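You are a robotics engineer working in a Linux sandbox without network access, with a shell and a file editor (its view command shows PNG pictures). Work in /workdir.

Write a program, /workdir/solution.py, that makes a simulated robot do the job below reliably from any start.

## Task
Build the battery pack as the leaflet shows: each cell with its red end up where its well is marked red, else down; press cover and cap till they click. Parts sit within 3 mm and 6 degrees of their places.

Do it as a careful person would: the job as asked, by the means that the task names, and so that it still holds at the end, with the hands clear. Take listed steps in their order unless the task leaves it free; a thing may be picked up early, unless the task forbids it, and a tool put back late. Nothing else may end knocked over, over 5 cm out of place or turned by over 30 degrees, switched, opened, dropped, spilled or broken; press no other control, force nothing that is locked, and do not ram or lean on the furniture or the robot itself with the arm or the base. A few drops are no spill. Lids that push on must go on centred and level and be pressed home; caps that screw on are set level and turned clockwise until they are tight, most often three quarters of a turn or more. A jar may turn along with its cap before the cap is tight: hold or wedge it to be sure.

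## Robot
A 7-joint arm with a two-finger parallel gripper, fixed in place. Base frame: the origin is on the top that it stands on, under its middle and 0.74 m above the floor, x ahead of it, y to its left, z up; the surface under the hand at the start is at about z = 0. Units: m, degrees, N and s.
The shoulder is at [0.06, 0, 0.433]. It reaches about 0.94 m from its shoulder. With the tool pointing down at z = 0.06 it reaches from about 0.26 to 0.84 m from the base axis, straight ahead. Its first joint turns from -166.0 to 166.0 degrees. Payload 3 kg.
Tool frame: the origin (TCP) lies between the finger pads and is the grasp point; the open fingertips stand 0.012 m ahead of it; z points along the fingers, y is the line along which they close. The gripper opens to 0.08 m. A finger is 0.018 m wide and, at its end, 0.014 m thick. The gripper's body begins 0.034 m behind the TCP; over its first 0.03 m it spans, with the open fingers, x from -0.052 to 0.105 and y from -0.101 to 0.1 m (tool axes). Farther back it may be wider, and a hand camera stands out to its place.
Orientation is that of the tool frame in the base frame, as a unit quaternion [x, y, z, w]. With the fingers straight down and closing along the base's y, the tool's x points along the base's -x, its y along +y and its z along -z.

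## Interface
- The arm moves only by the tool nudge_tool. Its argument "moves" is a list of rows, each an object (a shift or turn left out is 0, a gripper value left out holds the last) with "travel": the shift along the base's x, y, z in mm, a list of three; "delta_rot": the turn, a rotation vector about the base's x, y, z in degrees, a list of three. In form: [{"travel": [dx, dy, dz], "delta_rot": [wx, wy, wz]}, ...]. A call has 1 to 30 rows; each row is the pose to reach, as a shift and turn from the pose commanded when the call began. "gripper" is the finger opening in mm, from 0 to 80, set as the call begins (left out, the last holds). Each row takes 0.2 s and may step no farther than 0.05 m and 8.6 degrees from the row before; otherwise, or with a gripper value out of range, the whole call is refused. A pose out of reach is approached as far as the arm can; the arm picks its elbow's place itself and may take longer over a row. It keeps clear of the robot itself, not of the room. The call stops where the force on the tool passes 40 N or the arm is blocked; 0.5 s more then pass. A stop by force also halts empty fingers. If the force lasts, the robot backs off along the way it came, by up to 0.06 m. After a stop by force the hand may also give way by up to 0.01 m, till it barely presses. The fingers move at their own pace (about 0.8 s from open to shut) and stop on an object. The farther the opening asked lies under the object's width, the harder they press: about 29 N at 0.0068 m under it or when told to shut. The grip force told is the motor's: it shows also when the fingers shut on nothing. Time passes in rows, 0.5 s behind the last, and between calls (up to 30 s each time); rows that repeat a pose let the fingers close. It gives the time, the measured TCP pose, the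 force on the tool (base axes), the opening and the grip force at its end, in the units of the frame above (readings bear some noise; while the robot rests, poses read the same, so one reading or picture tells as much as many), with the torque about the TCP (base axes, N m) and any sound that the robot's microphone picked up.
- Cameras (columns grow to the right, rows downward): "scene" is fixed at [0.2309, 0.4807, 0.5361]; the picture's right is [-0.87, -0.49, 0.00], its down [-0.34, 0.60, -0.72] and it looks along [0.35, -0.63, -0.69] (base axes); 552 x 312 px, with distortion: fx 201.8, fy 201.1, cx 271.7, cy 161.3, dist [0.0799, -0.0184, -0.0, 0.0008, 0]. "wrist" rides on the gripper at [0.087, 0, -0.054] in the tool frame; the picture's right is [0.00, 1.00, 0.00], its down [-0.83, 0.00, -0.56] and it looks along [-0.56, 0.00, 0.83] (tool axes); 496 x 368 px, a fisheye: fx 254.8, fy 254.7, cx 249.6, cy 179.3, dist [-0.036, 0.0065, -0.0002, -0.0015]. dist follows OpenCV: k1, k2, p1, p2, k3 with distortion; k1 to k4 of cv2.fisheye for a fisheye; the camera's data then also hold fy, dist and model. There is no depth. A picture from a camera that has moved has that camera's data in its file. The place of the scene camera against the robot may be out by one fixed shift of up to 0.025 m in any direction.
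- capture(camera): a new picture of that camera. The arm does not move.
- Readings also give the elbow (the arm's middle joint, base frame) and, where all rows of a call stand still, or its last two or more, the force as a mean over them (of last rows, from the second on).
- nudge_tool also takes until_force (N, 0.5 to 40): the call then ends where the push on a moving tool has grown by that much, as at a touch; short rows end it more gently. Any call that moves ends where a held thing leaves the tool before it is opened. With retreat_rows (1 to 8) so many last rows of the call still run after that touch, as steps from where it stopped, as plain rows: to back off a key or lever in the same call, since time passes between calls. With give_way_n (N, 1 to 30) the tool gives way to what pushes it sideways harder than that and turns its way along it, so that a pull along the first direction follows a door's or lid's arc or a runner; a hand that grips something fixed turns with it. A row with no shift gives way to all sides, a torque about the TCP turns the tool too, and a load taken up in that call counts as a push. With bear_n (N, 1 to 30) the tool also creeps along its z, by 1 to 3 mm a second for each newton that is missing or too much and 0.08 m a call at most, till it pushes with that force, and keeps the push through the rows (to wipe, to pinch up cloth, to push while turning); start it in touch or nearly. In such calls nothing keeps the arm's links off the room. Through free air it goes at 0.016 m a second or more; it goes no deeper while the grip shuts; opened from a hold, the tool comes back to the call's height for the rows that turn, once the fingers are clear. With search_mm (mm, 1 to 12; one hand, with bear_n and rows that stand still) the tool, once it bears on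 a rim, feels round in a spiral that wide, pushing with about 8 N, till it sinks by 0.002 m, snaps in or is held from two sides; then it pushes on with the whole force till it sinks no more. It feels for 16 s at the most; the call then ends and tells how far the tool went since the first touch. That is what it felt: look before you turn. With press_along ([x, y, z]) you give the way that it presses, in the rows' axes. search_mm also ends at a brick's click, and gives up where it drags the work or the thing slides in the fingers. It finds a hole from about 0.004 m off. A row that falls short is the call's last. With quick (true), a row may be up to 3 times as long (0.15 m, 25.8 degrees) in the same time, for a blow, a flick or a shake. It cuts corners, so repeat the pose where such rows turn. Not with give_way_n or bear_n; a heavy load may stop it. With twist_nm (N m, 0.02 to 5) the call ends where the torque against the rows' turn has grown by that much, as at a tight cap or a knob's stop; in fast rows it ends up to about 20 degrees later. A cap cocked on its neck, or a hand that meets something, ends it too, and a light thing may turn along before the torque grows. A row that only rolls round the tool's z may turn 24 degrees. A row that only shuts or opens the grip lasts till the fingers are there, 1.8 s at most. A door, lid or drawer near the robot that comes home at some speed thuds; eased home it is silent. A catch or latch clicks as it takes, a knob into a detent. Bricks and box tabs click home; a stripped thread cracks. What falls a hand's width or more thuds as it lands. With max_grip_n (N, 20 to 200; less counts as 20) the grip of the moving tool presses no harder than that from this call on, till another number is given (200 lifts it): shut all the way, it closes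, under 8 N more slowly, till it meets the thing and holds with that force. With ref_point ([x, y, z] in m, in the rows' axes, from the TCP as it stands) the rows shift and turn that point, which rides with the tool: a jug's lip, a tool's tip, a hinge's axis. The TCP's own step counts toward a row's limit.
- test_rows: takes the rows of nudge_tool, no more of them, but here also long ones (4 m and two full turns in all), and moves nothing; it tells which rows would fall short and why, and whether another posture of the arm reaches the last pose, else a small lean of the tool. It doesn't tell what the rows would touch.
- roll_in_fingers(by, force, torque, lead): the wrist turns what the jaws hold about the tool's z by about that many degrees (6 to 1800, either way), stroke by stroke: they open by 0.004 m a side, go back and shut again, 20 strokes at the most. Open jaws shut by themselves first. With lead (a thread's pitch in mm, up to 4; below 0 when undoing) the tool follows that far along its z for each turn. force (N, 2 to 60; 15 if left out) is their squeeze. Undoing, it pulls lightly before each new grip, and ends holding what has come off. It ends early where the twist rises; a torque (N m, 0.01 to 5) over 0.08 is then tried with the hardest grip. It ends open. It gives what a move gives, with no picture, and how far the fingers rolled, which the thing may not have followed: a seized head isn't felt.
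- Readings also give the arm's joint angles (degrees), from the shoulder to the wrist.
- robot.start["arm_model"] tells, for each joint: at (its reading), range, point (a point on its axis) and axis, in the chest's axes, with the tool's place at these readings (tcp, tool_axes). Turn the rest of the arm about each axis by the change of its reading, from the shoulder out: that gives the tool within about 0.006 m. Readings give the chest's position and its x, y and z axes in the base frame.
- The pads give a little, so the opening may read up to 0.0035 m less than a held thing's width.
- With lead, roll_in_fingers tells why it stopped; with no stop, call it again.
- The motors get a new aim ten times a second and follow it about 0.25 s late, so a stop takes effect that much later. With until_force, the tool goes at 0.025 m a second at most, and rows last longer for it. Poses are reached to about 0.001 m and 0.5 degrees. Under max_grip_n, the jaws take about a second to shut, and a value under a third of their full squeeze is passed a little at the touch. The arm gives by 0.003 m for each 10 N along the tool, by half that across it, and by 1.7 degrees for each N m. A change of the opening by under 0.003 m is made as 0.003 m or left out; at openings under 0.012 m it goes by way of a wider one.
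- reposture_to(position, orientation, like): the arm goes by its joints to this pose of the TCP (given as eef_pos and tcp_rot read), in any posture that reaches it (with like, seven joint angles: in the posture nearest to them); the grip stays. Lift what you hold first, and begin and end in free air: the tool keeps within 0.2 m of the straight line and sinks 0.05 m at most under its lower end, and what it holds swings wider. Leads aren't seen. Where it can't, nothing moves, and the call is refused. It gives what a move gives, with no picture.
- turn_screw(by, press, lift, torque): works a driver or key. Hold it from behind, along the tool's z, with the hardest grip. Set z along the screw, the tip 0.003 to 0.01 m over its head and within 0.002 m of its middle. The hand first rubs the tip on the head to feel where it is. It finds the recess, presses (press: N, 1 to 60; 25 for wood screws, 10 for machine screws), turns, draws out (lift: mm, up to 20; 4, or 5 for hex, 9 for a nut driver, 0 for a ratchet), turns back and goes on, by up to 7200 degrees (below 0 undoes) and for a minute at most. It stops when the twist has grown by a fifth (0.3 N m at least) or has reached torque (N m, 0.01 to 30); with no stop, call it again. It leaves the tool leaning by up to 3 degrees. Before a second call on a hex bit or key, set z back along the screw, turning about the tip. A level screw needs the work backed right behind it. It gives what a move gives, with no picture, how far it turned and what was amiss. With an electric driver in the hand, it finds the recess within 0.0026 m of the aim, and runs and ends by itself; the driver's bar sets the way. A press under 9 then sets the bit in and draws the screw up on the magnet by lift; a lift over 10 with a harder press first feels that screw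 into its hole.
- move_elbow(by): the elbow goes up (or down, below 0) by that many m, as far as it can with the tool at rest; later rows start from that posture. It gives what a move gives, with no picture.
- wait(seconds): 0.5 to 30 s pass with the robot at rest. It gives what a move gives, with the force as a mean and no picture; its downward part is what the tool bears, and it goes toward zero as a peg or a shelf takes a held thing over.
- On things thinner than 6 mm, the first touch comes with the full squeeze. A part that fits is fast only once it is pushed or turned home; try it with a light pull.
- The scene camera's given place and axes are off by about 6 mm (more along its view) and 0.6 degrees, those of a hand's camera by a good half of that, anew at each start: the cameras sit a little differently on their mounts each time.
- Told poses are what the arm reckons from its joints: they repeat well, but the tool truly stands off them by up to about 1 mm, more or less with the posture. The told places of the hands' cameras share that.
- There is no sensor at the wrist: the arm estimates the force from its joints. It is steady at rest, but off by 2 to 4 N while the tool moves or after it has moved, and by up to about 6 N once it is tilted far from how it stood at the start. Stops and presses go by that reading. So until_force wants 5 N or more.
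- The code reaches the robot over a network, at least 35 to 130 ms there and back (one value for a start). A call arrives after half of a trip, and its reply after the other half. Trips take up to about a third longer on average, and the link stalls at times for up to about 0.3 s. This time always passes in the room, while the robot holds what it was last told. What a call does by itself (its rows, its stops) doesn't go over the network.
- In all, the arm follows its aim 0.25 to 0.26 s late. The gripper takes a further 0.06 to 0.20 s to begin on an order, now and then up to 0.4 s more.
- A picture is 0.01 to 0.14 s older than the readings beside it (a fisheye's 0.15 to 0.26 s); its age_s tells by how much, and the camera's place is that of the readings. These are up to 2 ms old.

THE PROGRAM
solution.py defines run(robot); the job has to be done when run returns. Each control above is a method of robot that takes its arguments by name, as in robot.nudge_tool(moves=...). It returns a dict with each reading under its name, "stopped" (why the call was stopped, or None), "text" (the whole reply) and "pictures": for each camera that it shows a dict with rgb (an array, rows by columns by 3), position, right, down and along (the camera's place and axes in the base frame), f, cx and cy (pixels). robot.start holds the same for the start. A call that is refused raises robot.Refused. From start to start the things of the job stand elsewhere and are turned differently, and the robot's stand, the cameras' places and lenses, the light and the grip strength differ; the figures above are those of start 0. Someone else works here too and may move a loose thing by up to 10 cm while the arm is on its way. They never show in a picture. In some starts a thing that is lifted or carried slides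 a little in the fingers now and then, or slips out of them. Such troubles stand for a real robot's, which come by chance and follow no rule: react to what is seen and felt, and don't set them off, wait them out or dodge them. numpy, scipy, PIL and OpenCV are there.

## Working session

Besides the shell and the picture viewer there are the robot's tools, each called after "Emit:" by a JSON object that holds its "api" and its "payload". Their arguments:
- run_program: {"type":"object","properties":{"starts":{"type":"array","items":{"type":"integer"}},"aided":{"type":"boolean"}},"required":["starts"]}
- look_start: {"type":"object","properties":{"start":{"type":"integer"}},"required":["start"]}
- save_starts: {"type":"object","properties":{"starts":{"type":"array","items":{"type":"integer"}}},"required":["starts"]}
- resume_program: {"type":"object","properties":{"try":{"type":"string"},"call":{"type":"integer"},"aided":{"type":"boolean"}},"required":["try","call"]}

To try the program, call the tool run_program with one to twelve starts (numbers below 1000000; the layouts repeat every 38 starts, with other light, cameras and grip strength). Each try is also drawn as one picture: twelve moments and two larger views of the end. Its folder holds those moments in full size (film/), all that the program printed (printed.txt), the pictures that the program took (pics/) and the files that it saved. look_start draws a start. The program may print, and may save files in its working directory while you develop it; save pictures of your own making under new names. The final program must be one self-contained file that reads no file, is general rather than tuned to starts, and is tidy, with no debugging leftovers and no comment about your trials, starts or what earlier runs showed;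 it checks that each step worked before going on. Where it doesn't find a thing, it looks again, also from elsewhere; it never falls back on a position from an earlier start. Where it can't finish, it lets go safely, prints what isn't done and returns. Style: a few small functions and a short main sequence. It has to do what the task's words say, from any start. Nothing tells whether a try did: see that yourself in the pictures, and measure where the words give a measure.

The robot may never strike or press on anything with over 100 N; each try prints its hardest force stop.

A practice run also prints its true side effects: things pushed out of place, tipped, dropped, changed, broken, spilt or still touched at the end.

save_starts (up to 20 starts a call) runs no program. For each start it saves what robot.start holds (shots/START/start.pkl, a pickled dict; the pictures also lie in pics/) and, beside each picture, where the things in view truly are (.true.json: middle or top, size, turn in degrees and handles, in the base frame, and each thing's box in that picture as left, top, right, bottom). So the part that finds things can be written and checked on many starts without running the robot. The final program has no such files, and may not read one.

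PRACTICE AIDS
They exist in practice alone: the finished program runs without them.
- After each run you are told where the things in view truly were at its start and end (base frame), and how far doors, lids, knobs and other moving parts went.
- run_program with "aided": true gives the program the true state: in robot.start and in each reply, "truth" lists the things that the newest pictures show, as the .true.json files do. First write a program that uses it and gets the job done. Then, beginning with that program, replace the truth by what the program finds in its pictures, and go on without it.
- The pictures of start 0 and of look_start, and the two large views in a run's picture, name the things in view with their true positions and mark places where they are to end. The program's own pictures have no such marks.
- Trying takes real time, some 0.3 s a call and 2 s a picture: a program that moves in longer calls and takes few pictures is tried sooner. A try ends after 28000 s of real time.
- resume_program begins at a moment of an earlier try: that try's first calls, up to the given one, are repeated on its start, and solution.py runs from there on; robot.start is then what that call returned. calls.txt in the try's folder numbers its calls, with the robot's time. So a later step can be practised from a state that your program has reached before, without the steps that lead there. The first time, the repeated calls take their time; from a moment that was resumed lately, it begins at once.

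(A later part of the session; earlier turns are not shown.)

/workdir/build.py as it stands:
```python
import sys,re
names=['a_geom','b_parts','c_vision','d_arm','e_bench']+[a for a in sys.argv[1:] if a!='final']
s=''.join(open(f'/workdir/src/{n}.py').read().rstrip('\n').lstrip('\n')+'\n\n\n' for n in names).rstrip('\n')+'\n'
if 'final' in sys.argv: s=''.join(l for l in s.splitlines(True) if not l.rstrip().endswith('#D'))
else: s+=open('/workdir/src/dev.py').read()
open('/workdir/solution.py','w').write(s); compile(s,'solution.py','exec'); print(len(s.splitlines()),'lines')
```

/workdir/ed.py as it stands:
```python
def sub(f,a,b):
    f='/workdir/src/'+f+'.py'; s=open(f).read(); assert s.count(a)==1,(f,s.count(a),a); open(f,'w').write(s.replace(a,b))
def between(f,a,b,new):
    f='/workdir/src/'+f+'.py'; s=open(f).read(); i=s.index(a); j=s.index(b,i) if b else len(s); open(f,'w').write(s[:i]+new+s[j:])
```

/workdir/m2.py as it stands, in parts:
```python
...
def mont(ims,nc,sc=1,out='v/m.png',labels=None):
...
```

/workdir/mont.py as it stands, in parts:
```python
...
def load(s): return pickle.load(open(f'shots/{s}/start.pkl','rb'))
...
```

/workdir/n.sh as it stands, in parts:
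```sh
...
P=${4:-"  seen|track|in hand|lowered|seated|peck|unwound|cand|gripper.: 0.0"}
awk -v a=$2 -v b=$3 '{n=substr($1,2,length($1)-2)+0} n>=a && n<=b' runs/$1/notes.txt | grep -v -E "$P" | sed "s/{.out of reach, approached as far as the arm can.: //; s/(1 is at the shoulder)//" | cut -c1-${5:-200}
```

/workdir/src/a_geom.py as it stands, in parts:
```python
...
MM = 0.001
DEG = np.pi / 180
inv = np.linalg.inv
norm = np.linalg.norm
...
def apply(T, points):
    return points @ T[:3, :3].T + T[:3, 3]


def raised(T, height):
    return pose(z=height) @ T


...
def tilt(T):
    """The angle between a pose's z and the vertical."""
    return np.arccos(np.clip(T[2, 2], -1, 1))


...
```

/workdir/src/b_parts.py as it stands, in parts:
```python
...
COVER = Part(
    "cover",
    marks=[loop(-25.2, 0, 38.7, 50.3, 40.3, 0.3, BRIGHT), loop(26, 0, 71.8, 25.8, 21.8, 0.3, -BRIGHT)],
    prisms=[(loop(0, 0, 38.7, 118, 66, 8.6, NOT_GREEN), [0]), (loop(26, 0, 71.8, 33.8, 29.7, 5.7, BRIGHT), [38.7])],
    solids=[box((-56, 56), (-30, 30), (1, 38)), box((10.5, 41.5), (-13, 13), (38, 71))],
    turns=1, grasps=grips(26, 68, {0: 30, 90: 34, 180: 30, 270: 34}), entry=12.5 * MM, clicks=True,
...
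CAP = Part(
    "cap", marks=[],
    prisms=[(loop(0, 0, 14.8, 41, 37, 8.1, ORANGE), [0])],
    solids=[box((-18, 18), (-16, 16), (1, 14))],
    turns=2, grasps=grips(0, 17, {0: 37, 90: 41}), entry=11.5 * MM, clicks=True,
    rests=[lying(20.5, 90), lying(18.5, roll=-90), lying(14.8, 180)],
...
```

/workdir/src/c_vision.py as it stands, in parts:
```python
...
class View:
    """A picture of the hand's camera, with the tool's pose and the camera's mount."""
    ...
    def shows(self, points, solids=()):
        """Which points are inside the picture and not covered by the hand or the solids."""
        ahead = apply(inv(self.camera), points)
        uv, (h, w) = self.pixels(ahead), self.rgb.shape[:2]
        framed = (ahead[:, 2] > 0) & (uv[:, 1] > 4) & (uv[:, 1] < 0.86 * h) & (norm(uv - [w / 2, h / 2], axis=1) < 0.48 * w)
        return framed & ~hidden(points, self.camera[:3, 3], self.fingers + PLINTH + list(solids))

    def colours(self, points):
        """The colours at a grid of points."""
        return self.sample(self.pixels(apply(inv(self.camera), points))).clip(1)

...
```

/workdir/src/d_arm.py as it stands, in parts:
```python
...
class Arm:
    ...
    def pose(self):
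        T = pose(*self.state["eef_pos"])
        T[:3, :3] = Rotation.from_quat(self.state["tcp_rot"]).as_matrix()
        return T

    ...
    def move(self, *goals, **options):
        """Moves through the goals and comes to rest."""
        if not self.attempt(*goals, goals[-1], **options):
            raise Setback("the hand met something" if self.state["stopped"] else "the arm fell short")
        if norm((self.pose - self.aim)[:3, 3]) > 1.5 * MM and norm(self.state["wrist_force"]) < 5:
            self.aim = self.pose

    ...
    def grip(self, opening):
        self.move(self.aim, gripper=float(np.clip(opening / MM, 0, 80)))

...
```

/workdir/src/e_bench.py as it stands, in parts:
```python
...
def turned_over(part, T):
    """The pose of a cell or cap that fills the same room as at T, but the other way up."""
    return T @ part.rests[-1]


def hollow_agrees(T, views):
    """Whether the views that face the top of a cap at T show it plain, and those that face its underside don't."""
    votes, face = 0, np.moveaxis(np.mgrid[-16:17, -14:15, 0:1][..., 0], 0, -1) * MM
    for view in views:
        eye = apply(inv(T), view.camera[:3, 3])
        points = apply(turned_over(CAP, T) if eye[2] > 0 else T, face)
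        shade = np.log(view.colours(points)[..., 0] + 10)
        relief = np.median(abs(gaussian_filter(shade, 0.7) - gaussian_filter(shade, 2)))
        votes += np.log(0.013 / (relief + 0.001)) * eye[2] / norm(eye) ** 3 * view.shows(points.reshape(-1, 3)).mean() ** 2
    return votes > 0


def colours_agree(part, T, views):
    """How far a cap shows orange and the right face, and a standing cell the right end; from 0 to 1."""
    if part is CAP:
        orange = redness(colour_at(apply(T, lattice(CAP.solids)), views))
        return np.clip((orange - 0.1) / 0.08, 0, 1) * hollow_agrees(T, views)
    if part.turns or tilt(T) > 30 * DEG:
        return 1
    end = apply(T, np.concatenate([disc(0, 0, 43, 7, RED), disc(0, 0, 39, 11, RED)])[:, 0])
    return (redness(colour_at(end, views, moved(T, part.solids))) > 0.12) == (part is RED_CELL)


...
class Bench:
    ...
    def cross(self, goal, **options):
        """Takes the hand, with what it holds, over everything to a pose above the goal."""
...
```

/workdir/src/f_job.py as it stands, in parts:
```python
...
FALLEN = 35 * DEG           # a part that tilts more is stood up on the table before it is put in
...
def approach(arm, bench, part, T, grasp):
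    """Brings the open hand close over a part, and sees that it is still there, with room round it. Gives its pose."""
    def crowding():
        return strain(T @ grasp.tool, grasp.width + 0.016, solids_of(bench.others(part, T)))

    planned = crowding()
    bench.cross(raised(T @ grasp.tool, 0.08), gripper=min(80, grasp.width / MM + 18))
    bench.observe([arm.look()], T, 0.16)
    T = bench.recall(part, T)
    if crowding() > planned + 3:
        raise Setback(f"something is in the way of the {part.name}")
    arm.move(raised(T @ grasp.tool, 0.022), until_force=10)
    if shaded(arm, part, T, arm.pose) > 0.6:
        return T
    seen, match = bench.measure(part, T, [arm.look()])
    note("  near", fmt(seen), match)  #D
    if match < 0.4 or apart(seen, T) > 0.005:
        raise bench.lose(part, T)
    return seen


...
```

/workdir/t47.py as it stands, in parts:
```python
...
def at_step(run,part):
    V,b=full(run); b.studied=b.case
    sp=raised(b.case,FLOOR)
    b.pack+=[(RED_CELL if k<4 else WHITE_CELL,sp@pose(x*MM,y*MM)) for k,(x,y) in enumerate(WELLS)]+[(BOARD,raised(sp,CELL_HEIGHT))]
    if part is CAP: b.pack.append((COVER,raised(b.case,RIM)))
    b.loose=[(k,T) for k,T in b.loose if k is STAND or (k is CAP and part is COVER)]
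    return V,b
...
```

```bash
cd /workdir; for s in 130 131; do echo "--- $s"; awk '/DROP/{p=1} p' runs/037_start$s/notes.txt | grep -E "DROP|LANDED|SETBACK|plan|draw|board check|seen (cover|link)|heard|mv " | sed -E 's/ unreached.*//; s/ +/ /g' | cut -c1-170 | head -17; done; for s in 127 129; do echo "--- $s"; awk '/DROP/{p=1} p' runs/037_start$s/notes.txt | grep -E "DROP|LANDED|SETBACK|plan|draw|near|short" | sed -E 's/ unreached.*//; s/ +/ /g' | cut -c1-170 | head -46; done
```

```text
--- 130
[87] DROP cover 13 14 [504.6, 261.1, 176.5]
[87] SETBACK it was dropped [504.6, 261.1, 176.5, -96.3, 0.3, -179.1]
[90] LANDED battery cover [0.49, 0.414, 0.028] -14.00 154
[98] SETBACK no cover was found [577.0, 303.5, 269.8, -59.8, -20.1, -179.9]
[101] LANDED battery cover [0.49, 0.414, 0.028] -14.00 154
[109] SETBACK no cover was found [577.0, 303.7, 270.3, -59.8, -19.9, -180.0]
[112] LANDED battery cover [0.49, 0.414, 0.028] -14.00 154
[120] SETBACK no cover was found [577.5, 304.5, 270.2, -59.7, -20.1, 180.0]
[123] LANDED battery cover [0.49, 0.414, 0.028] -14.00 154
[131] SETBACK no cover was found [577.5, 304.4, 270.0, -59.4, -20.0, 179.8]
[134] LANDED battery cover [0.49, 0.414, 0.028] -14.00 154
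[142] SETBACK no cover was found [577.3, 304.2, 270.2, -59.4, -20.0, -180.0]
[145] LANDED battery cover [0.49, 0.414, 0.028] -14.00 154
[153] SETBACK no cover was found [577.2, 304.3, 270.5, -59.8, -20.0, -179.8]
[156] LANDED battery cover [0.49, 0.414, 0.028] -14.00 154
[164] SETBACK no cover was found [577.4, 304.5, 270.3, -59.7, -19.9, -180.0]
[167] LANDED battery cover [0.49, 0.414, 0.028] -14.00 154
--- 131
[71] DROP cover 8 10 [500.0, -240.0, 169.3]
[71] SETBACK it was dropped [500.0, -240.0, 169.3, -131.7, 0.1, 179.8]
[74] seen cover [575.1, -74.5, 46.9, -31.2, 0.4, 118.0] 0.72
[74] board check 0.65
[74] LANDED battery cover [0.559, -0.102, 0.03] -32.00 118
[77] seen cover [575.6, -74.8, 47.0, -31.6, -0.4, 118.1] 0.72
[77] board check 0.78
[77] LANDED battery cover [0.559, -0.102, 0.03] -32.00 118
[77] plan cover [575.6, -74.8, 47.0, -31.6, -0.4, 118.1] grasp [26.0, 5.0, 64.0, -90.0, -90.0, 0.0] cost 5.34 0.11
[78] seen cover [575.4, -75.2, 47.0, -31.5, -0.4, 118.1] 0.58
[78] mv t=484 {'until_force': 10} err [ 0.4 -0.6 23.5] TOUCH F [0.8, -1.2, -0.4] w 52.00 0.10
[78] SETBACK the hand met something [567.2, -139.7, 67.0, 58.5, -27.9, 179.5]
[81] seen cover [575.9, -75.0, 47.0, -31.5, -0.4, 118.1] 0.61
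[81] board check 0.74
[81] LANDED battery cover [0.559, -0.102, 0.03] -32.00 118
[81] plan cover [575.9, -75.0, 47.0, -31.5, -0.4, 118.1] grasp [26.0, 5.0, 64.0, 90.0, 90.0, 0.0] cost 5.52 0.14
[82] seen cover [575.5, -74.6, 47.0, -31.6, -0.4, 118.1] 0.59
--- 127
[83] DROP cover 6 28 [473.3, -250.9, 170.2]
[83] SETBACK it was dropped [473.3, -250.9, 170.2, 153.3, 0.3, 179.9]
[86] LANDED battery cover [0.497, -0.262, 0.036] 154.00 0
[86] plan cover [496.8, -262.0, 0.0, 154.3, 0.0, -0.0] grasp [26.0, 0.0, 68.0, 180.0, 0.0, 0.0] cost 0.14 0.48
[88] near [497.3, -262.4, 0.0, 154.2, 0.0, -0.0] 0.55
[92] plan cap [180.7, -171.4, 0.0, -96.9, 0.0, 0.0] grasp [0.0, 0.0, 17.0, 90.0, 30.0, 0.0] cost 1.51 1.60
[94] near [181.2, -171.1, 0.0, -97.2, 0.0, 0.0] 0.96
[95] DROP cap 16 18 [340.6, -198.8, 179.2]
[95] SETBACK it was dropped [340.6, -198.8, 179.2, -150.1, -29.7, 179.9]
[98] LANDED terminal cap [0.137, -0.332, 0.008] 66.00 180
[101] LANDED terminal cap [0.137, -0.332, 0.008] 66.00 180
[101] plan cap [137.2, -332.1, 0.0, -113.9, 0.0, 0.0] grasp [0.0, 0.0, 17.0, 90.0, 0.0, 0.0] cost 0.03 0.10
[103] near [137.4, -332.0, 14.8, -113.7, 0.0, 0.0] 0.00
[103] SETBACK the cap is not where it was seen [136.9, -332.6, 54.0, 155.8, 0.0, -179.8]
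[106] LANDED terminal cap [0.137, -0.332, 0.008] 66.00 180
[106] plan cap [137.1, -331.9, 0.0, -113.9, 0.0, 0.0] grasp [0.0, 0.0, 17.0, 0.0, 0.0, 0.0] cost 0.29 0.22
[108] near [136.7, -335.2, 14.8, -113.5, 0.0, 0.0] 0.00
[108] SETBACK the cap is not where it was seen [137.1, -332.6, 54.0, 65.7, -0.0, -179.7]
[111] LANDED terminal cap [0.137, -0.332, 0.008] 66.00 180
[111] plan cap [137.0, -332.1, 14.8, 66.1, 0.0, 180.0] grasp [-13.0, 0.0, -2.2, 180.0, -50.0, 180.0] cost 3.59 3.27
[113] near [136.8, -332.2, 14.8, 66.1, -0.0, 180.0] 1.00
[116] plan cap [537.9, -173.5, 20.5, -90.5, 90.0, 0.0] grasp [-13.0, 0.0, 17.0, 180.0, 50.0, 0.0] cost 3.06 3.36
[116] mv t=763 {'gripper': 55.0} err [-1.2 3.4 -0.7] {'out of reach, approached as far as the arm can': 'row 2 (row 2: joint 5, 6 at its end (1 is at the shoulder); short
[116] SETBACK the arm fell short [536.5, -187.1, 144.8, -132.4, 37.3, -179.6]
[116] mv t=763 {} err [ -0.7 1.3 -20.5] {'out of reach, approached as far as the arm can': 'row 1 (row 1: joint 5, 6 at its end (1 is at the shoulder); short by 0.021 m a
[116] mv t=766 {} err [ 52. -18.9 -73.9] {'out of reach, approached as far as the arm can': 'row 4 (row 4: joint 5, 6 at its end (1 is at the shoulder); short by 0.019 m 
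[119] LANDED terminal cap [0.537, -0.18, 0.021] 62.00 90
[119] plan cap [537.4, -172.8, 20.5, -90.6, 90.0, 0.0] grasp [-13.0, 0.0, 17.0, 180.0, 50.0, 0.0] cost 4.56 3.36
[121] near [536.7, -172.1, 20.5, -90.2, 90.0, 0.0] 0.96
[124] plan cap [493.7, -270.0, 0.0, 0.1, 0.0, 0.0] grasp [0.0, 0.0, 17.0, 0.0, 0.0, 0.0] cost 0.05 0.22
[126] near [494.3, -270.4, 0.0, 0.0, 0.0, -0.0] 0.92
[127] DROP cap 7 13 [493.9, -270.1, 179.3]
[127] SETBACK it was dropped [493.9, -270.1, 179.3, -179.9, 0.2, 179.9]
[130] LANDED terminal cap [0.493, -0.27, 0.008] -180.00 0
[130] plan cap [493.3, -270.0, 0.0, -0.2, 0.0, -0.0] grasp [0.0, 0.0, 17.0, 90.0, 0.0, 0.0] cost 0.27 0.10
[132] near [493.1, -269.4, 0.0, -0.1, 0.0, 0.0] 0.91
--- 129
[69] DROP cover 7 20 [609.5, 376.3, 168.7]
[69] SETBACK it was dropped [609.5, 376.3, 168.7, -86.6, 0.1, 179.9]
[72] LANDED battery cover [0.611, 0.349, 0.036] 92.00 0
[72] plan cover [610.7, 349.8, 0.0, 92.3, 0.0, 0.0] grasp [26.0, 0.0, 68.0, 0.0, 0.0, 0.0] cost 0.05 0.27
[74] near [610.9, 350.3, 0.0, 92.3, -0.0, 0.0] 0.78
[78] plan cap [222.9, 126.2, -0.0, -90.4, 0.0, 0.0] grasp [0.0, 0.0, 17.0, 90.0, 30.0, 0.0] cost 1.79 1.54
[80] near [223.0, 126.3, 0.0, -90.7, 0.0, 0.0] 0.92
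[81] DROP cap 20 23 [400.5, 234.2, 179.0]
[81] SETBACK it was dropped [400.5, 234.2, 179.0, -113.1, -29.9, -179.9]
[84] LANDED terminal cap [0.306, 0.234, 0.016] -109.00 153
[87] LANDED terminal cap [0.306, 0.234, 0.016] -109.00 153
[87] plan cap [306.1, 234.6, 14.8, 73.9, 0.0, 180.0] grasp [0.0, 0.0, -2.2, 90.0, 0.0, 180.0] cost 11.53 0.01
[89] near [307.2, 236.4, 14.8, 81.5, 0.0, 180.0] 0.38
[89] SETBACK the cap is not where it was seen [305.4, 235.9, 39.2, 164.3, 0.1, 179.9]
[92] LANDED terminal cap [0.306, 0.234, 0.016] -109.00 153
[92] draw cap [306.4, 235.1, 14.8, -107.7, 0.0, -180.0] [ -0. -60. 0.] ([306.4, 235.1, 27.8, 30.0, 0.0, 0.0], np.float64(2.555852382026563))
[92] SETBACK the hand could not get at the cap [306.2, 175.3, 29.2, -150.0, 0.1, -179.9]
[95] LANDED terminal cap [0.306, 0.227, 0.008] -101.00 180
[95] plan cap [303.4, 227.8, 14.8, 79.1, 0.0, 180.0] grasp [0.0, 0.0, -2.2, 90.0, 0.0, 180.0] cost 11.46 0.01
[97] near [304.8, 226.9, 14.8, 79.6, 0.0, 180.0] 0.52
[97] SETBACK the hand met something over the cap [304.4, 227.3, 26.0, 169.6, 0.2, 179.9]
[100] LANDED terminal cap [0.306, 0.227, 0.008] -101.00 180
[100] draw cap [306.1, 226.9, 14.8, -100.9, 0.0, -180.0] [ -0. -60. 0.] ([306.1, 226.9, 27.8, 45.0, 0.0, 0.0], np.float64(2.500068708489793))
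[100] SETBACK the hand could not get at the cap [306.1, 167.2, 23.4, -135.2, 0.1, -180.0]
[103] LANDED terminal cap [0.175, 0.173, 0.008] -8.00 0
[103] plan cap [174.2, 172.8, 0.0, -8.5, 0.0, 0.0] grasp [0.0, 0.0, 17.0, 0.0, 45.0, 0.0] cost 11.24 2.52
[105] near [175.2, 172.7, 0.0, -8.4, 0.0, 0.0] 0.91
[106] DROP cap 16 20 [338.2, 264.9, 180.9]
[106] SETBACK it was dropped [338.2, 264.9, 180.9, 176.1, -45.3, 179.8]
[109] LANDED terminal cap [0.168, 0.301, 0.008] -180.00 180
[112] LANDED terminal cap [0.168, 0.301, 0.008] -180.00 180
[112] plan cap [167.8, 300.6, 14.8, -180.0, 0.0, 180.0] grasp [0.0, 0.0, -2.2, 180.0, -30.0, 180.0] cost 1.95 1.67
[113] SETBACK something is in the way of the cap [167.7, 301.1, 133.1, -180.0, -30.0, 179.5]
[116] LANDED terminal cap [0.168, 0.301, 0.008] -180.00 180
[116] plan cap [167.8, 300.5, 14.8, 180.0, 0.0, 180.0] grasp [0.0, 0.0, -2.2, 180.0, -30.0, 180.0] cost 3.45 1.67
[117] SETBACK something is in the way of the cap [168.0, 300.6, 132.5, 179.9, -30.1, 179.6]
[120] LANDED terminal cap [0.168, 0.301, 0.008] -180.00 180
[120] plan cap [168.0, 300.3, 14.8, 180.0, 0.0, 180.0] grasp [0.0, 0.0, -2.2, 180.0, -30.0, 180.0] cost 4.95 1.67
[122] near [167.5, 300.8, 14.8, 179.7, 0.0, 180.0] 0.86
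[125] plan cap [610.7, 357.0, 14.8, -150.3, 0.0, -180.0] grasp [0.0, 0.0, -2.2, 0.0, 30.0, 180.0] cost 3.21 8.34
[127] near [609.9, 356.6, 14.8, -150.2, 0.0, -180.0] 0.71
[130] plan cap [246.6, 366.5, 20.5, 0.0, 90.0, 0.0] grasp [-13.0, 0.0, 17.0, 180.0, 50.0, 0.0] cost 3.09 3.35
[132] near [245.6, 367.1, 20.5, -0.2, 90.0, 0.0] 0.98
[135] plan cap [89.7, 310.3, 0.0, 119.7, 0.0, 0.0] grasp [0.0, 0.0, 17.0, 0.0, 15.0, 0.0] cost 0.95 1.02
[137] near [89.4, 310.9, 0.0, 120.0, 0.0, 0.0] 0.91
```

```bash
cd /workdir; cat > t49.py <<'E'
from t47 import *
V,b=at_step('037_start127',CAP); T=pose(.1372,-.3321,0,-113.9*DEG)
face=np.moveaxis(np.mgrid[-16:17, -14:15, 0:1][..., 0], 0, -1) * MM
ims=[]
for i in range(96,112):
    v=V[i-1]; P=apply(turned_over(CAP,T),face); sh=np.log(v.colours(P)[...,0]+10); eye=apply(inv(T),v.camera[:3,3])
    print(i,v.tag,round(norm(eye),3),np.median(abs(gaussian_filter(sh,.7)-gaussian_filter(sh,2))).round(4),np.median(abs(gaussian_filter(sh,1)-gaussian_filter(sh,4))).round(4),v.shows(P.reshape(-1,3)).mean().round(2))
    if 99<=i<=103: ims.append(cv2.resize(v.colours(P).astype(np.uint8)[...,::-1],None,fx=6,fy=6))
mont(ims,5)
D=pickle.load(open('caps.pkl','rb')); R=[]
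for run,i,tag,fl,T,m,dist,lens,tool,mount,w in D:
    v=View(lens,tool,mount,w); sh=np.log(v.colours(apply(turned_over(CAP,T),face))[...,0]+10)
    R.append((fl,dist,np.median(abs(gaussian_filter(sh,.7)-gaussian_filter(sh,2))),tag=='pick'))
R=np.array(R); np.set_printoptions(precision=4,suppress=True)
for lo,hi in((0,.13),(.13,.2),(.2,.4)):
  for pk in(0,1):
    s=R[(R[:,0]==0)&(R[:,1]>lo)&(R[:,1]<=hi)&(R[:,3]==pk)]
    if len(s): print(lo,pk,len(s),np.percentile(s[:,2],[50,90,97,100]))
E
python t49.py 2>&1 | grep -v Warn
```

```text
96 look_around 0.338 0.0261 0.0731 1.0
97 look_around 0.272 0.0026 0.005 0.0
98 look_around 0.375 0.0211 0.0604 0.96
99 look_around 0.233 0.0108 0.0356 1.0
100 look_around 0.221 0.0125 0.0373 1.0
101 look_around 0.227 0.012 0.0398 1.0
102 approach 0.2 0.0144 0.0417 1.0
103 approach 0.135 0.0197 0.0621 1.0
104 look_around 0.235 0.0119 0.0369 1.0
105 look_around 0.223 0.0124 0.0391 1.0
106 look_around 0.225 0.0117 0.0387 1.0
107 approach 0.2 0.0129 0.041 1.0
108 approach 0.135 0.0253 0.0775 1.0
109 look_around 0.235 0.012 0.0382 1.0
110 look_around 0.223 0.0122 0.0363 1.0
111 look_around 0.225 0.0126 0.04 1.0
0 0 21 [0.0037 0.0042 0.0043 0.0043]
0 1 21 [0.0065 0.0092 0.0096 0.0097]
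0.13 0 67 [0.0019 0.0033 0.0044 0.0088]
0.13 1 11 [0.0017 0.004  0.0042 0.0043]
0.2 0 68 [0.0019 0.0026 0.0034 0.0053]
0.2 1 6 [0.003  0.009  0.0091 0.0092]
```

```bash
cd /workdir; python - <<'E'
from ed import *
between('e_bench','def hollow_agrees','def colours_agree','''def hollow_agrees(T, views):
    """Whether the views that face the top of a cap at T show it plain, and those that face its underside don't."""
    votes, face = 0, np.moveaxis(np.mgrid[-16:17, -14:15, 0:1][..., 0], 0, -1) * MM
    for view in views:
        eye = apply(inv(T), view.camera[:3, 3])
        points = apply(turned_over(CAP, T) if eye[2] > 0 else T, face)
        shade = np.log(view.colours(points)[..., 0] + 10)
        relief = np.median(abs(gaussian_filter(shade, 0.7) - gaussian_filter(shade, 2))) + 0.001
        plain = 0.008 if norm(eye) > 0.12 else 0.013        # close by, the fingers' shadows fall on it
        votes += np.log(plain / relief) * eye[2] / norm(eye) ** 3 * view.shows(points.reshape(-1, 3)).mean() ** 2
    return votes > 0


''')
sub('f_job','''    planned = crowding()
    bench.cross(raised(T @ grasp.tool, 0.08), gripper=min(80, grasp.width / MM + 18))
''','''    def short(by):
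        """The hand comes straight down, but along the fingers where the part overhangs the place of the grip."""
        return T @ grasp.tool @ pose(z=-by) if part is COVER and tilt(T) > FALLEN else raised(T @ grasp.tool, by)

    planned = crowding()
    bench.cross(short(0.08), gripper=min(80, grasp.width / MM + 18))
''')
sub('f_job','arm.move(raised(T @ grasp.tool, 0.022), until_force=10)','arm.move(short(0.06), short(0.022), until_force=10)')
E
grep -n "def approach" -A28 src/f_job.py | tail -14
```

```text
103-    arm.move(short(0.06), short(0.022), until_force=10)
104-    if shaded(arm, part, T, arm.pose) > 0.6:
105-        return T
106-    seen, match = bench.measure(part, T, [arm.look()])
107-    note("  near", fmt(seen), match)  #D
108-    if match < 0.4 or apart(seen, T) > 0.005:
109-        raise bench.lose(part, T)
110-    return seen
111-
112-
113-def pick(arm, bench, part, T, grasp):
114-    """Grips a part, and measures how it lies in the fingers."""
115-    arm.tried.append(T @ grasp.tool)
116-    T = approach(arm, bench, part, T, grasp)
```

```bash
cd /workdir; python build.py f_job x_drop; cp -r src src_v5
```

```text
1366 lines
```

Emit:
{"api": "run_program", "payload": {"starts": [132,135,137,141,142,144,146,113], "aided": true}}

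```text
start 132: the program ran to its end; ended at 747 s after 465 calls; force stops 0; side effects: none; picture: runs/038_start132/film.png
truly, at the start (base frame, m): cell spacer middle [0.196, 0.329, 0.026], turned 29.0 degrees; battery cell middle [0.241, -0.001, 0.022], turned 100.0 degrees; battery cell middle [0.167, 0.194, 0.027], turned -160.0 degrees; battery cell middle [0.33, 0.308, 0.022], turned 22.0 degrees; battery cell middle [0.236, 0.162, 0.027], turned -160.0 degrees; battery cell middle [0.554, 0.21, 0.027], turned 175.0 degrees; battery cell middle [0.702, 0.195, 0.022], turned 163.0 degrees; battery cell middle [0.559, 0.264, 0.027], turned 175.0 degrees; battery cell middle [0.619, 0.342, 0.022], turned -3.0 degrees; link board middle [0.453, 0.335, 0.023], turned 134.0 degrees; battery cover middle [0.381, -0.01, 0.036], turned -27.0 degrees; terminal cap middle [0.088, 0.248, 0.008], turned 179.0 degrees; battery pack leaflet middle [0.375, 0.517, 0.133], turned -3.0 degrees; cell stand middle [0.202, 0.178, 0.009], turned 20.0 degrees; battery case middle [0.413, 0.2, 0.021], turned 0.0 degrees
truly, at the end (base frame, m): battery cover middle [0.411, 0.199, 0.068], turned 1.0 degrees; terminal cap middle [0.437, 0.2, 0.1], turned 180.0 degrees; battery case middle [0.413, 0.199, 0.021], turned 0.0 degrees; cell stand middle [0.583, 0.234, 0.009], turned -5.0 degrees; cell stand middle [0.202, 0.178, 0.009], turned 20.0 degrees; battery pack leaflet middle [0.375, 0.517, 0.133], turned -3.0 degrees; upper drill shell middle [0.803, 0.22, 0.015], turned 0.0 degrees
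Trying again, as it was dropped.
Trying again, as it was dropped.
Trying again, as it was dropped.
The battery pack is built.

start 135: the program ran to its end; ended at 653 s after 420 calls; force stops 0; side effects: none; picture: runs/038_start135/film.png
truly, at the start (base frame, m): cell spacer middle [0.162, 0.362, 0.026], turned 107.0 degrees; battery cell middle [0.194, 0.102, 0.022], turned 103.0 degrees; battery cell middle [0.17, 0.234, 0.027], turned 174.0 degrees; battery cell middle [0.239, 0.287, 0.022], turned 62.0 degrees; battery cell middle [0.218, 0.175, 0.027], turned 174.0 degrees; battery cell middle [0.479, 0.096, 0.027], turned -157.0 degrees; battery cell middle [0.601, 0.155, 0.022], turned -177.0 degrees; battery cell middle [0.458, 0.146, 0.027], turned -157.0 degrees; battery cell middle [0.432, 0.375, 0.022], turned 178.0 degrees; link board middle [0.351, 0.387, 0.023], turned -52.0 degrees; battery cover middle [0.612, 0.354, 0.036], turned 78.0 degrees; terminal cap middle [0.383, 0.135, 0.008], turned 27.0 degrees; cell stand middle [0.494, 0.132, 0.009], turned 23.0 degrees; battery case middle [0.363, 0.25, 0.021], turned 0.0 degrees; upper drill shell middle [0.753, 0.27, 0.015], turned 0.0 degrees; cell stand middle [0.194, 0.205, 0.009], turned -6.0 degrees
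truly, at the end (base frame, m): battery cover middle [0.361, 0.249, 0.068], turned 0.0 degrees; terminal cap middle [0.387, 0.249, 0.1], turned 0.0 degrees; battery case middle [0.363, 0.249, 0.021], turned 0.0 degrees; cell stand middle [0.494, 0.131, 0.009], turned 23.0 degrees; cell stand middle [0.194, 0.205, 0.009], turned -6.0 degrees; battery pack leaflet middle [0.382, 0.575, 0.133], turned -1.0 degrees; upper drill shell middle [0.753, 0.27, 0.015], turned 0.0 degrees
Trying again, as the spacer slipped from the fingers.
Trying again, as it was dropped.
Trying again, as the arm fell short.
Trying again, as the white-up cell slipped from the fingers.
Trying again, as it was dropped.
Trying again, as the cover is not where it was seen.
The battery pack is built.

start 137: the program ran to its end; ended at 539 s after 368 calls; force stops 0; side effects: none; picture: runs/038_start137/film.png
truly, at the start (base frame, m): cell spacer middle [0.164, 0.465, 0.026], turned 94.0 degrees; battery cell middle [0.314, 0.031, 0.022], turned -38.0 degrees; battery cell middle [0.174, 0.264, 0.027], turned 171.0 degrees; battery cell middle [0.511, 0.338, 0.022], turned 83.0 degrees; battery cell middle [0.218, 0.202, 0.027], turned 171.0 degrees; battery cell middle [0.525, 0.145, 0.027], turned 151.0 degrees; battery cell middle [0.678, 0.185, 0.022], turned 135.0 degrees; battery cell middle [0.552, 0.192, 0.027], turned 151.0 degrees; battery cell middle [0.683, 0.234, 0.022], turned -42.0 degrees; link board middle [0.304, 0.374, 0.023], turned 26.0 degrees; battery cover middle [0.631, 0.349, 0.036], turned -148.0 degrees; battery pack leaflet middle [0.43, 0.569, 0.133], turned 1.0 degrees; battery case middle [0.413, 0.25, 0.021], turned 0.0 degrees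; cell stand middle [0.196, 0.233, 0.009], turned -9.0 degrees; cell stand middle [0.562, 0.155, 0.009], turned -29.0 degrees
truly, at the end (base frame, m): battery cover middle [0.411, 0.249, 0.068], turned 1.0 degrees; terminal cap middle [0.437, 0.249, 0.1], turned -180.0 degrees; battery case middle [0.413, 0.249, 0.021], turned 0.0 degrees; cell stand middle [0.562, 0.155, 0.009], turned -29.0 degrees; cell stand middle [0.196, 0.233, 0.009], turned -9.0 degrees; battery pack leaflet middle [0.43, 0.569, 0.133], turned 1.0 degrees; upper drill shell middle [0.803, 0.271, 0.015], turned 0.0 degrees
Trying again, as it was dropped.
Trying again, as it was dropped.
Trying again, as it was dropped.
The battery pack is built.

start 141: the program ran to its end; ended at 951 s after 555 calls; force stops 0; side effects: none; picture: runs/038_start141/film.png
truly, at the start (base frame, m): cell spacer middle [0.373, 0.314, 0.026], turned 135.0 degrees; battery cell middle [0.264, 0.133, 0.027], turned -161.0 degrees; battery cell middle [0.246, 0.185, 0.027], turned -161.0 degrees; battery cell middle [0.489, 0.357, 0.022], turned -99.0 degrees; battery cell middle [0.315, 0.151, 0.027], turned -161.0 degrees; battery cell middle [0.6, 0.037, 0.027], turned 176.0 degrees; battery cell middle [0.593, 0.167, 0.022], turned 23.0 degrees; battery cell middle [0.604, 0.091, 0.027], turned 176.0 degrees; battery cell middle [0.743, 0.204, 0.022], turned 36.0 degrees; link board middle [0.4, -0.007, 0.023], turned -159.0 degrees; battery cover middle [0.551, 0.29, 0.036], turned 175.0 degrees; terminal cap middle [0.157, 0.256, 0.008], turned 44.0 degrees; battery case middle [0.463, 0.2, 0.021], turned 0.0 degrees; battery pack leaflet middle [0.495, 0.498, 0.133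], turned -2.0 degrees; cell stand middle [0.281, 0.168, 0.009], turned 19.0 degrees; cell stand middle [0.629, 0.062, 0.009], turned -4.0 degrees
truly, at the end (base frame, m): battery cover middle [0.461, 0.2, 0.068], turned 0.0 degrees; terminal cap middle [0.487, 0.2, 0.1], turned -179.0 degrees; battery case middle [0.463, 0.2, 0.021], turned 0.0 degrees; cell stand middle [0.628, 0.062, 0.009], turned -4.0 degrees; cell stand middle [0.28, 0.168, 0.009], turned 18.0 degrees; battery pack leaflet middle [0.491, 0.52, 0.133], turned -6.0 degrees; upper drill shell middle [0.853, 0.22, 0.015], turned 0.0 degrees
Trying again, as it was dropped.
Trying again, as the hand met something over the red-up cell.
Trying again, as it was dropped.
Trying again, as the hand met something.
Trying again, as it was dropped.
Trying again, as the arm fell short.
The battery pack is built.

start 142: the program ran to its end; ended at 703 s after 465 calls; force stops 0; side effects: none; picture: runs/038_start142/film.png
truly, at the start (base frame, m): cell spacer middle [0.248, 0.388, 0.026], turned -70.0 degrees; battery cell middle [0.182, 0.195, 0.027], turned -166.0 degrees; battery cell middle [0.169, 0.247, 0.027], turned -166.0 degrees; battery cell middle [0.362, 0.143, 0.022], turned -32.0 degrees; battery cell middle [0.234, 0.208, 0.027], turned -166.0 degrees; battery cell middle [0.446, 0.096, 0.027], turned 145.0 degrees; battery cell middle [0.602, 0.061, 0.022], turned 167.0 degrees; battery cell middle [0.476, 0.141, 0.027], turned 145.0 degrees; battery cell middle [0.679, 0.224, 0.022], turned -166.0 degrees; link board middle [0.397, 0.388, 0.023], turned -133.0 degrees; battery cover middle [0.607, 0.371, 0.036], turned 41.0 degrees; terminal cap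 middle [0.263, 0.082, 0.008], turned 108.0 degrees; battery pack leaflet middle [0.41, 0.574, 0.133], turned 0.0 degrees; battery case middle [0.413, 0.25, 0.021], turned 0.0 degrees; cell stand middle [0.202, 0.227, 0.009], turned 14.0 degrees
truly, at the end (base frame, m): battery cover middle [0.411, 0.25, 0.068], turned 0.0 degrees; terminal cap middle [0.437, 0.25, 0.1], turned 179.0 degrees; battery case middle [0.413, 0.25, 0.021], turned 0.0 degrees; cell stand middle [0.483, 0.103, 0.009], turned -35.0 degrees; cell stand middle [0.201, 0.227, 0.009], turned 14.0 degrees; battery pack leaflet middle [0.41, 0.574, 0.133], turned 0.0 degrees; upper drill shell middle [0.803, 0.271, 0.015], turned 0.0 degrees
Trying again, as it was dropped.
Trying again, as the red-up cell slipped from the fingers.
Trying again, as it was dropped.
Trying again, as the white-up cell slipped from the fingers.
The battery pack is built.

start 144: the program ran to its end; ended at 609 s after 400 calls; force stops 0; side effects: none; picture: runs/038_start144/film.png
truly, at the start (base frame, m): cell spacer middle [0.489, 0.068, 0.026], turned 54.0 degrees; battery cell middle [0.353, 0.056, 0.022], turned -167.0 degrees; battery cell middle [0.254, 0.278, 0.027], turned 159.0 degrees; battery cell middle [0.332, 0.336, 0.022], turned -175.0 degrees; battery cell middle [0.285, 0.209, 0.027], turned 159.0 degrees; battery cell middle [0.607, 0.054, 0.027], turned -170.0 degrees; battery cell middle [0.655, 0.198, 0.022], turned 103.0 degrees; battery cell middle [0.598, 0.107, 0.027], turned -170.0 degrees; battery cell middle [0.697, 0.323, 0.022], turned 82.0 degrees; link board middle [0.46, 0.333, 0.023], turned -80.0 degrees; battery cover middle [0.584, 0.313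, 0.036], turned 0.0 degrees; terminal cap middle [0.154, 0.233, 0.008], turned 137.0 degrees; battery pack leaflet middle [0.409, 0.521, 0.133], turned 1.0 degrees; battery case middle [0.463, 0.2, 0.021], turned 0.0 degrees; cell stand middle [0.27, 0.244, 0.009], turned -21.0 degrees; cell stand middle [0.629, 0.086, 0.009], turned 10.0 degrees
truly, at the end (base frame, m): battery cover middle [0.461, 0.2, 0.068], turned 0.0 degrees; terminal cap middle [0.487, 0.2, 0.1], turned 180.0 degrees; battery case middle [0.463, 0.2, 0.021], turned 0.0 degrees; cell stand middle [0.629, 0.086, 0.009], turned 10.0 degrees; cell stand middle [0.27, 0.243, 0.009], turned -21.0 degrees; battery pack leaflet middle [0.409, 0.521, 0.133], turned 1.0 degrees; upper drill shell middle [0.853, 0.22, 0.015], turned 0.0 degrees
Trying again, as it was dropped.
Trying again, as it was dropped.
Trying again, as it was dropped.
The battery pack is built.

start 146: the program ran to its end; ended at 727 s after 447 calls; force stops 0; side effects: none; picture: runs/038_start146/film.png
truly, at the start (base frame, m): cell spacer middle [0.321, 0.088, 0.026], turned 36.0 degrees; battery cell middle [0.229, 0.078, 0.022], turned -34.0 degrees; battery cell middle [0.081, 0.27, 0.027], turned -167.0 degrees; battery cell middle [0.304, 0.356, 0.022], turned -78.0 degrees; battery cell middle [0.146, 0.23, 0.027], turned -167.0 degrees; battery cell middle [0.452, 0.159, 0.027], turned 172.0 degrees; battery cell middle [0.419, -0.025, 0.022], turned 145.0 degrees; battery cell middle [0.46, 0.213, 0.027], turned 172.0 degrees; battery cell middle [0.594, 0.196, 0.022], turned -50.0 degrees; link board middle [0.126, 0.367, 0.023], turned -13.0 degrees; battery cover middle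 [0.529, 0.387, 0.036], turned 13.0 degrees; terminal cap middle [-0.019, 0.409, 0.008], turned 39.0 degrees; cell stand middle [0.483, 0.182, 0.009], turned -8.0 degrees; battery case middle [0.313, 0.25, 0.021], turned 0.0 degrees
truly, at the end (base frame, m): battery cover middle [0.311, 0.249, 0.068], turned 0.0 degrees; terminal cap middle [0.337, 0.249, 0.1], turned 0.0 degrees; battery case middle [0.313, 0.249, 0.021], turned 0.0 degrees; cell stand middle [0.483, 0.182, 0.009], turned -8.0 degrees; cell stand middle [0.113, 0.25, 0.009], turned 13.0 degrees; battery pack leaflet middle [0.237, 0.552, 0.133], turned -1.0 degrees; upper drill shell middle [0.703, 0.27, 0.015], turned 0.0 degrees
Trying again, as it was dropped.
Trying again, as it was dropped.
Trying again, as it was dropped.
The battery pack is built.

start 113: the program ran to its end; ended at 969 s after 609 calls; force stops 0; side effects: none; picture: runs/038_start113/film.png
truly, at the start (base frame, m): cell spacer middle [0.358, 0.328, 0.026], turned -119.0 degrees; battery cell middle [0.366, 0.01, 0.027], turned -147.0 degrees; battery cell middle [0.336, 0.055, 0.027], turned -147.0 degrees; battery cell middle [0.348, 0.163, 0.022], turned 122.0 degrees; battery cell middle [0.411, 0.04, 0.027], turned -147.0 degrees; battery cell middle [0.602, 0.006, 0.027], turned -143.0 degrees; battery cell middle [0.705, 0.031, 0.022], turned -113.0 degrees; battery cell middle [0.569, 0.049, 0.027], turned -143.0 degrees; battery cell middle [0.66, 0.178, 0.022], turned 178.0 degrees; link board middle [0.549, 0.358, 0.023], turned 105.0 degrees; battery cover middle [0.695, 0.345, 0.036], turned 30.0 degrees; terminal cap middle [0.221, 0.279, 0.008], turned -114.0 degrees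; battery case middle [0.463, 0.2, 0.021], turned 0.0 degrees; battery pack leaflet middle [0.481, 0.529, 0.133], turned 0.0 degrees; cell stand middle [0.374, 0.048, 0.009], turned 33.0 degrees; cell stand middle [0.607, 0.044, 0.009], turned 37.0 degrees
truly, at the end (base frame, m): battery cover middle [0.46, 0.199, 0.068], turned 0.0 degrees; terminal cap middle [0.486, 0.199, 0.1], turned 179.0 degrees; battery case middle [0.462, 0.199, 0.021], turned 0.0 degrees; cell stand middle [0.373, 0.048, 0.009], turned 33.0 degrees; cell stand middle [0.607, 0.044, 0.009], turned 37.0 degrees; battery pack leaflet middle [0.481, 0.529, 0.133], turned 0.0 degrees; upper drill shell middle [0.853, 0.22, 0.015], turned 0.0 degrees
Trying again, as it was dropped.
Trying again, as the red-up cell slipped from the fingers.
Trying again, as it was dropped.
Trying again, as it was dropped.
Trying again, as the white-up cell slipped from the fingers.
Trying again, as the cap did not go in.
The battery pack is built.
```

```bash
cd /workdir; for s in 141 135; do echo "--- $s"; grep -E -B4 "SETBACK the (hand met|arm fell)" runs/038_start$s/notes.txt | grep -v -E "seen|in hand" | sed -E 's/ unreached.*//; s/ +/ /g; s/.out of reach, approached as far as the arm can.: //' | cut -c1-230; done; echo; grep -B14 -A1 "did not go in" runs/038_start113/notes.txt | sed -E 's/ +/ /g' | cut -c1-160; grep "find leaf" runs/038_start141/notes.txt
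```

```text
--- 141
[23] near [582.3, 187.1, 11.7, -178.2, 88.7, -180.0] 0.75
[23] mv t=150 {'until_force': 8} err [-0.9 -0.8 8.2] {'row 1 (row 1: the arm is stretched; short by 0.009 m and 0.0 degrees)'} F [2.0, -0.5, 1.2] w 39.50 0.10
[23] SETBACK the hand met something over the red-up cell [617.5, 187.4, 24.6, -178.7, -51.2, -179.7]
--
[53] gripped [2.2, 1.0, -0.9, -10.0, -0.7, -5.5] 0.46
[54] mv t=425 {'until_force': 10} err [ 0.8 0.1 10.8] TOUCH F [1.4, -0.2, 2.5] w 21.70 26.10
[54] SETBACK the hand met something [534.6, 122.6, 57.2, -132.5, -57.5, 159.9]
--
[73] gripped [2.5, -0.4, -1.2, 7.6, -0.4, 4.4] 0.47
[73] mv t=575 {} err [ 4.2 2.9 -77.4] {'row 3 (row 3: joint 5, 6 at its end (1 is at the shoulder); short by 0.012 m and 3.0 degrees)'} F [0.2, -1.2, -0.5] w 21.70 26.60
[73] unwinding [74.1, 29.3, -18.4, 119.5, 163.1, -32.6, -77.5]
[73] mv t=577 {} err [-68.8 198.3 73.4] {'row 4 (row 4: joint 5, 6 at its end (1 is at the shoulder); short by 0.014 m and 5.0 degrees)'} F [-0.2, -0.5, 0.4] w 21.70 26.00
[73] SETBACK the arm fell short [365.3, 291.6, 197.2, 148.9, 13.2, -179.7]
--- 135
[48] track spacer [1.2, -1.5, 14.3, 0.1] 0.80
[48] == white-up cell [-13.0, 13.0, 0.0]
[48] plan white-up cell [217.8, 175.1, 5.0, 180.0, 0.0, 0.0] grasp [0.0, 0.0, 44.0, 0.0, -15.0, 0.0] cost 1.18 2.25
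[48] mv t=280 {'gripper': 40.0} err [21.6 24.2 -0.2] {"row 1 (row 1: the arm would meet the robot's body; short by 0.032 m and 0.0 degrees)"} F [2.6, 1.7, 0.4] w 40.30 0.10
[48] SETBACK the arm fell short [239.4, 199.3, 128.8, 0.3, 14.7, -179.9]

[144] == cap [26.0, 0.0, 60.5]
[144] plan cap [219.7, 278.2, -0.0, 66.1, 0.0, 0.0] grasp [0.0, 0.0, 17.0, 0.0, 0.0, 0.0] cost 0.18 0.24 unreached 0 0 twists [39. 70.]
[144] mv t=894 {'gripper': 55.0} err [-0.3 -1.4 -5.5] F [-0.4, -1.3, -0.2] w 55.40 0.10
[145] seen cap [220.3, 278.1, 0.0, 66.2, 0.0, 0.0] 0.95
[146] near [220.6, 278.7, 0.0, 65.7, 0.0, 0.0] 0.91
[146] mv t=901 {'gripper': 0.0} err [-0.4 -0.1 0.1] F [0.0, -1.5, -0.2] w 36.50 28.20
[147] gripped [0.8, -0.2, -0.1, -0.0, -0.1, 0.2] 0.73
[148] in hand [3.4, 0.1, -1.5, -0.0, -12.8, -0.0] 0.51
[148] in hand [3.6, 0.1, -1.7, -0.2, -13.0, -0.2] 0.54
[148] SLID [3.4, 0.1, -1.5, -0.0, -12.8, -0.0] 0.36
[148] track cover [0.9, -1.1, 32.0, -0.2] 0.62
[148] mv t=909 {} err [1.1 0.7 4. ] F [-2.8, -2.0, 9.1] w 36.20 28.00
[148] mv t=910 {'until_force': 6} err [ 0.8 0.7 11.2] TOUCH F [-0.1, -0.6, -0.3] w 36.20 27.30
[148] peck [0. 0. 0.] [ 0.9 0.6 17.7] 0.14 False
[148] SETBACK the cap did not go in [489.2, 198.5, 125.1, 179.8, -12.5, -179.6]
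[149] in hand [-2.5, -0.0, 3.0, -0.0, 12.7, 0.0] 0.86
[9] find leaflet [491.8, 401.9, -0.1, -1.9, -0.0, 0.0] 0.85 0.99
```

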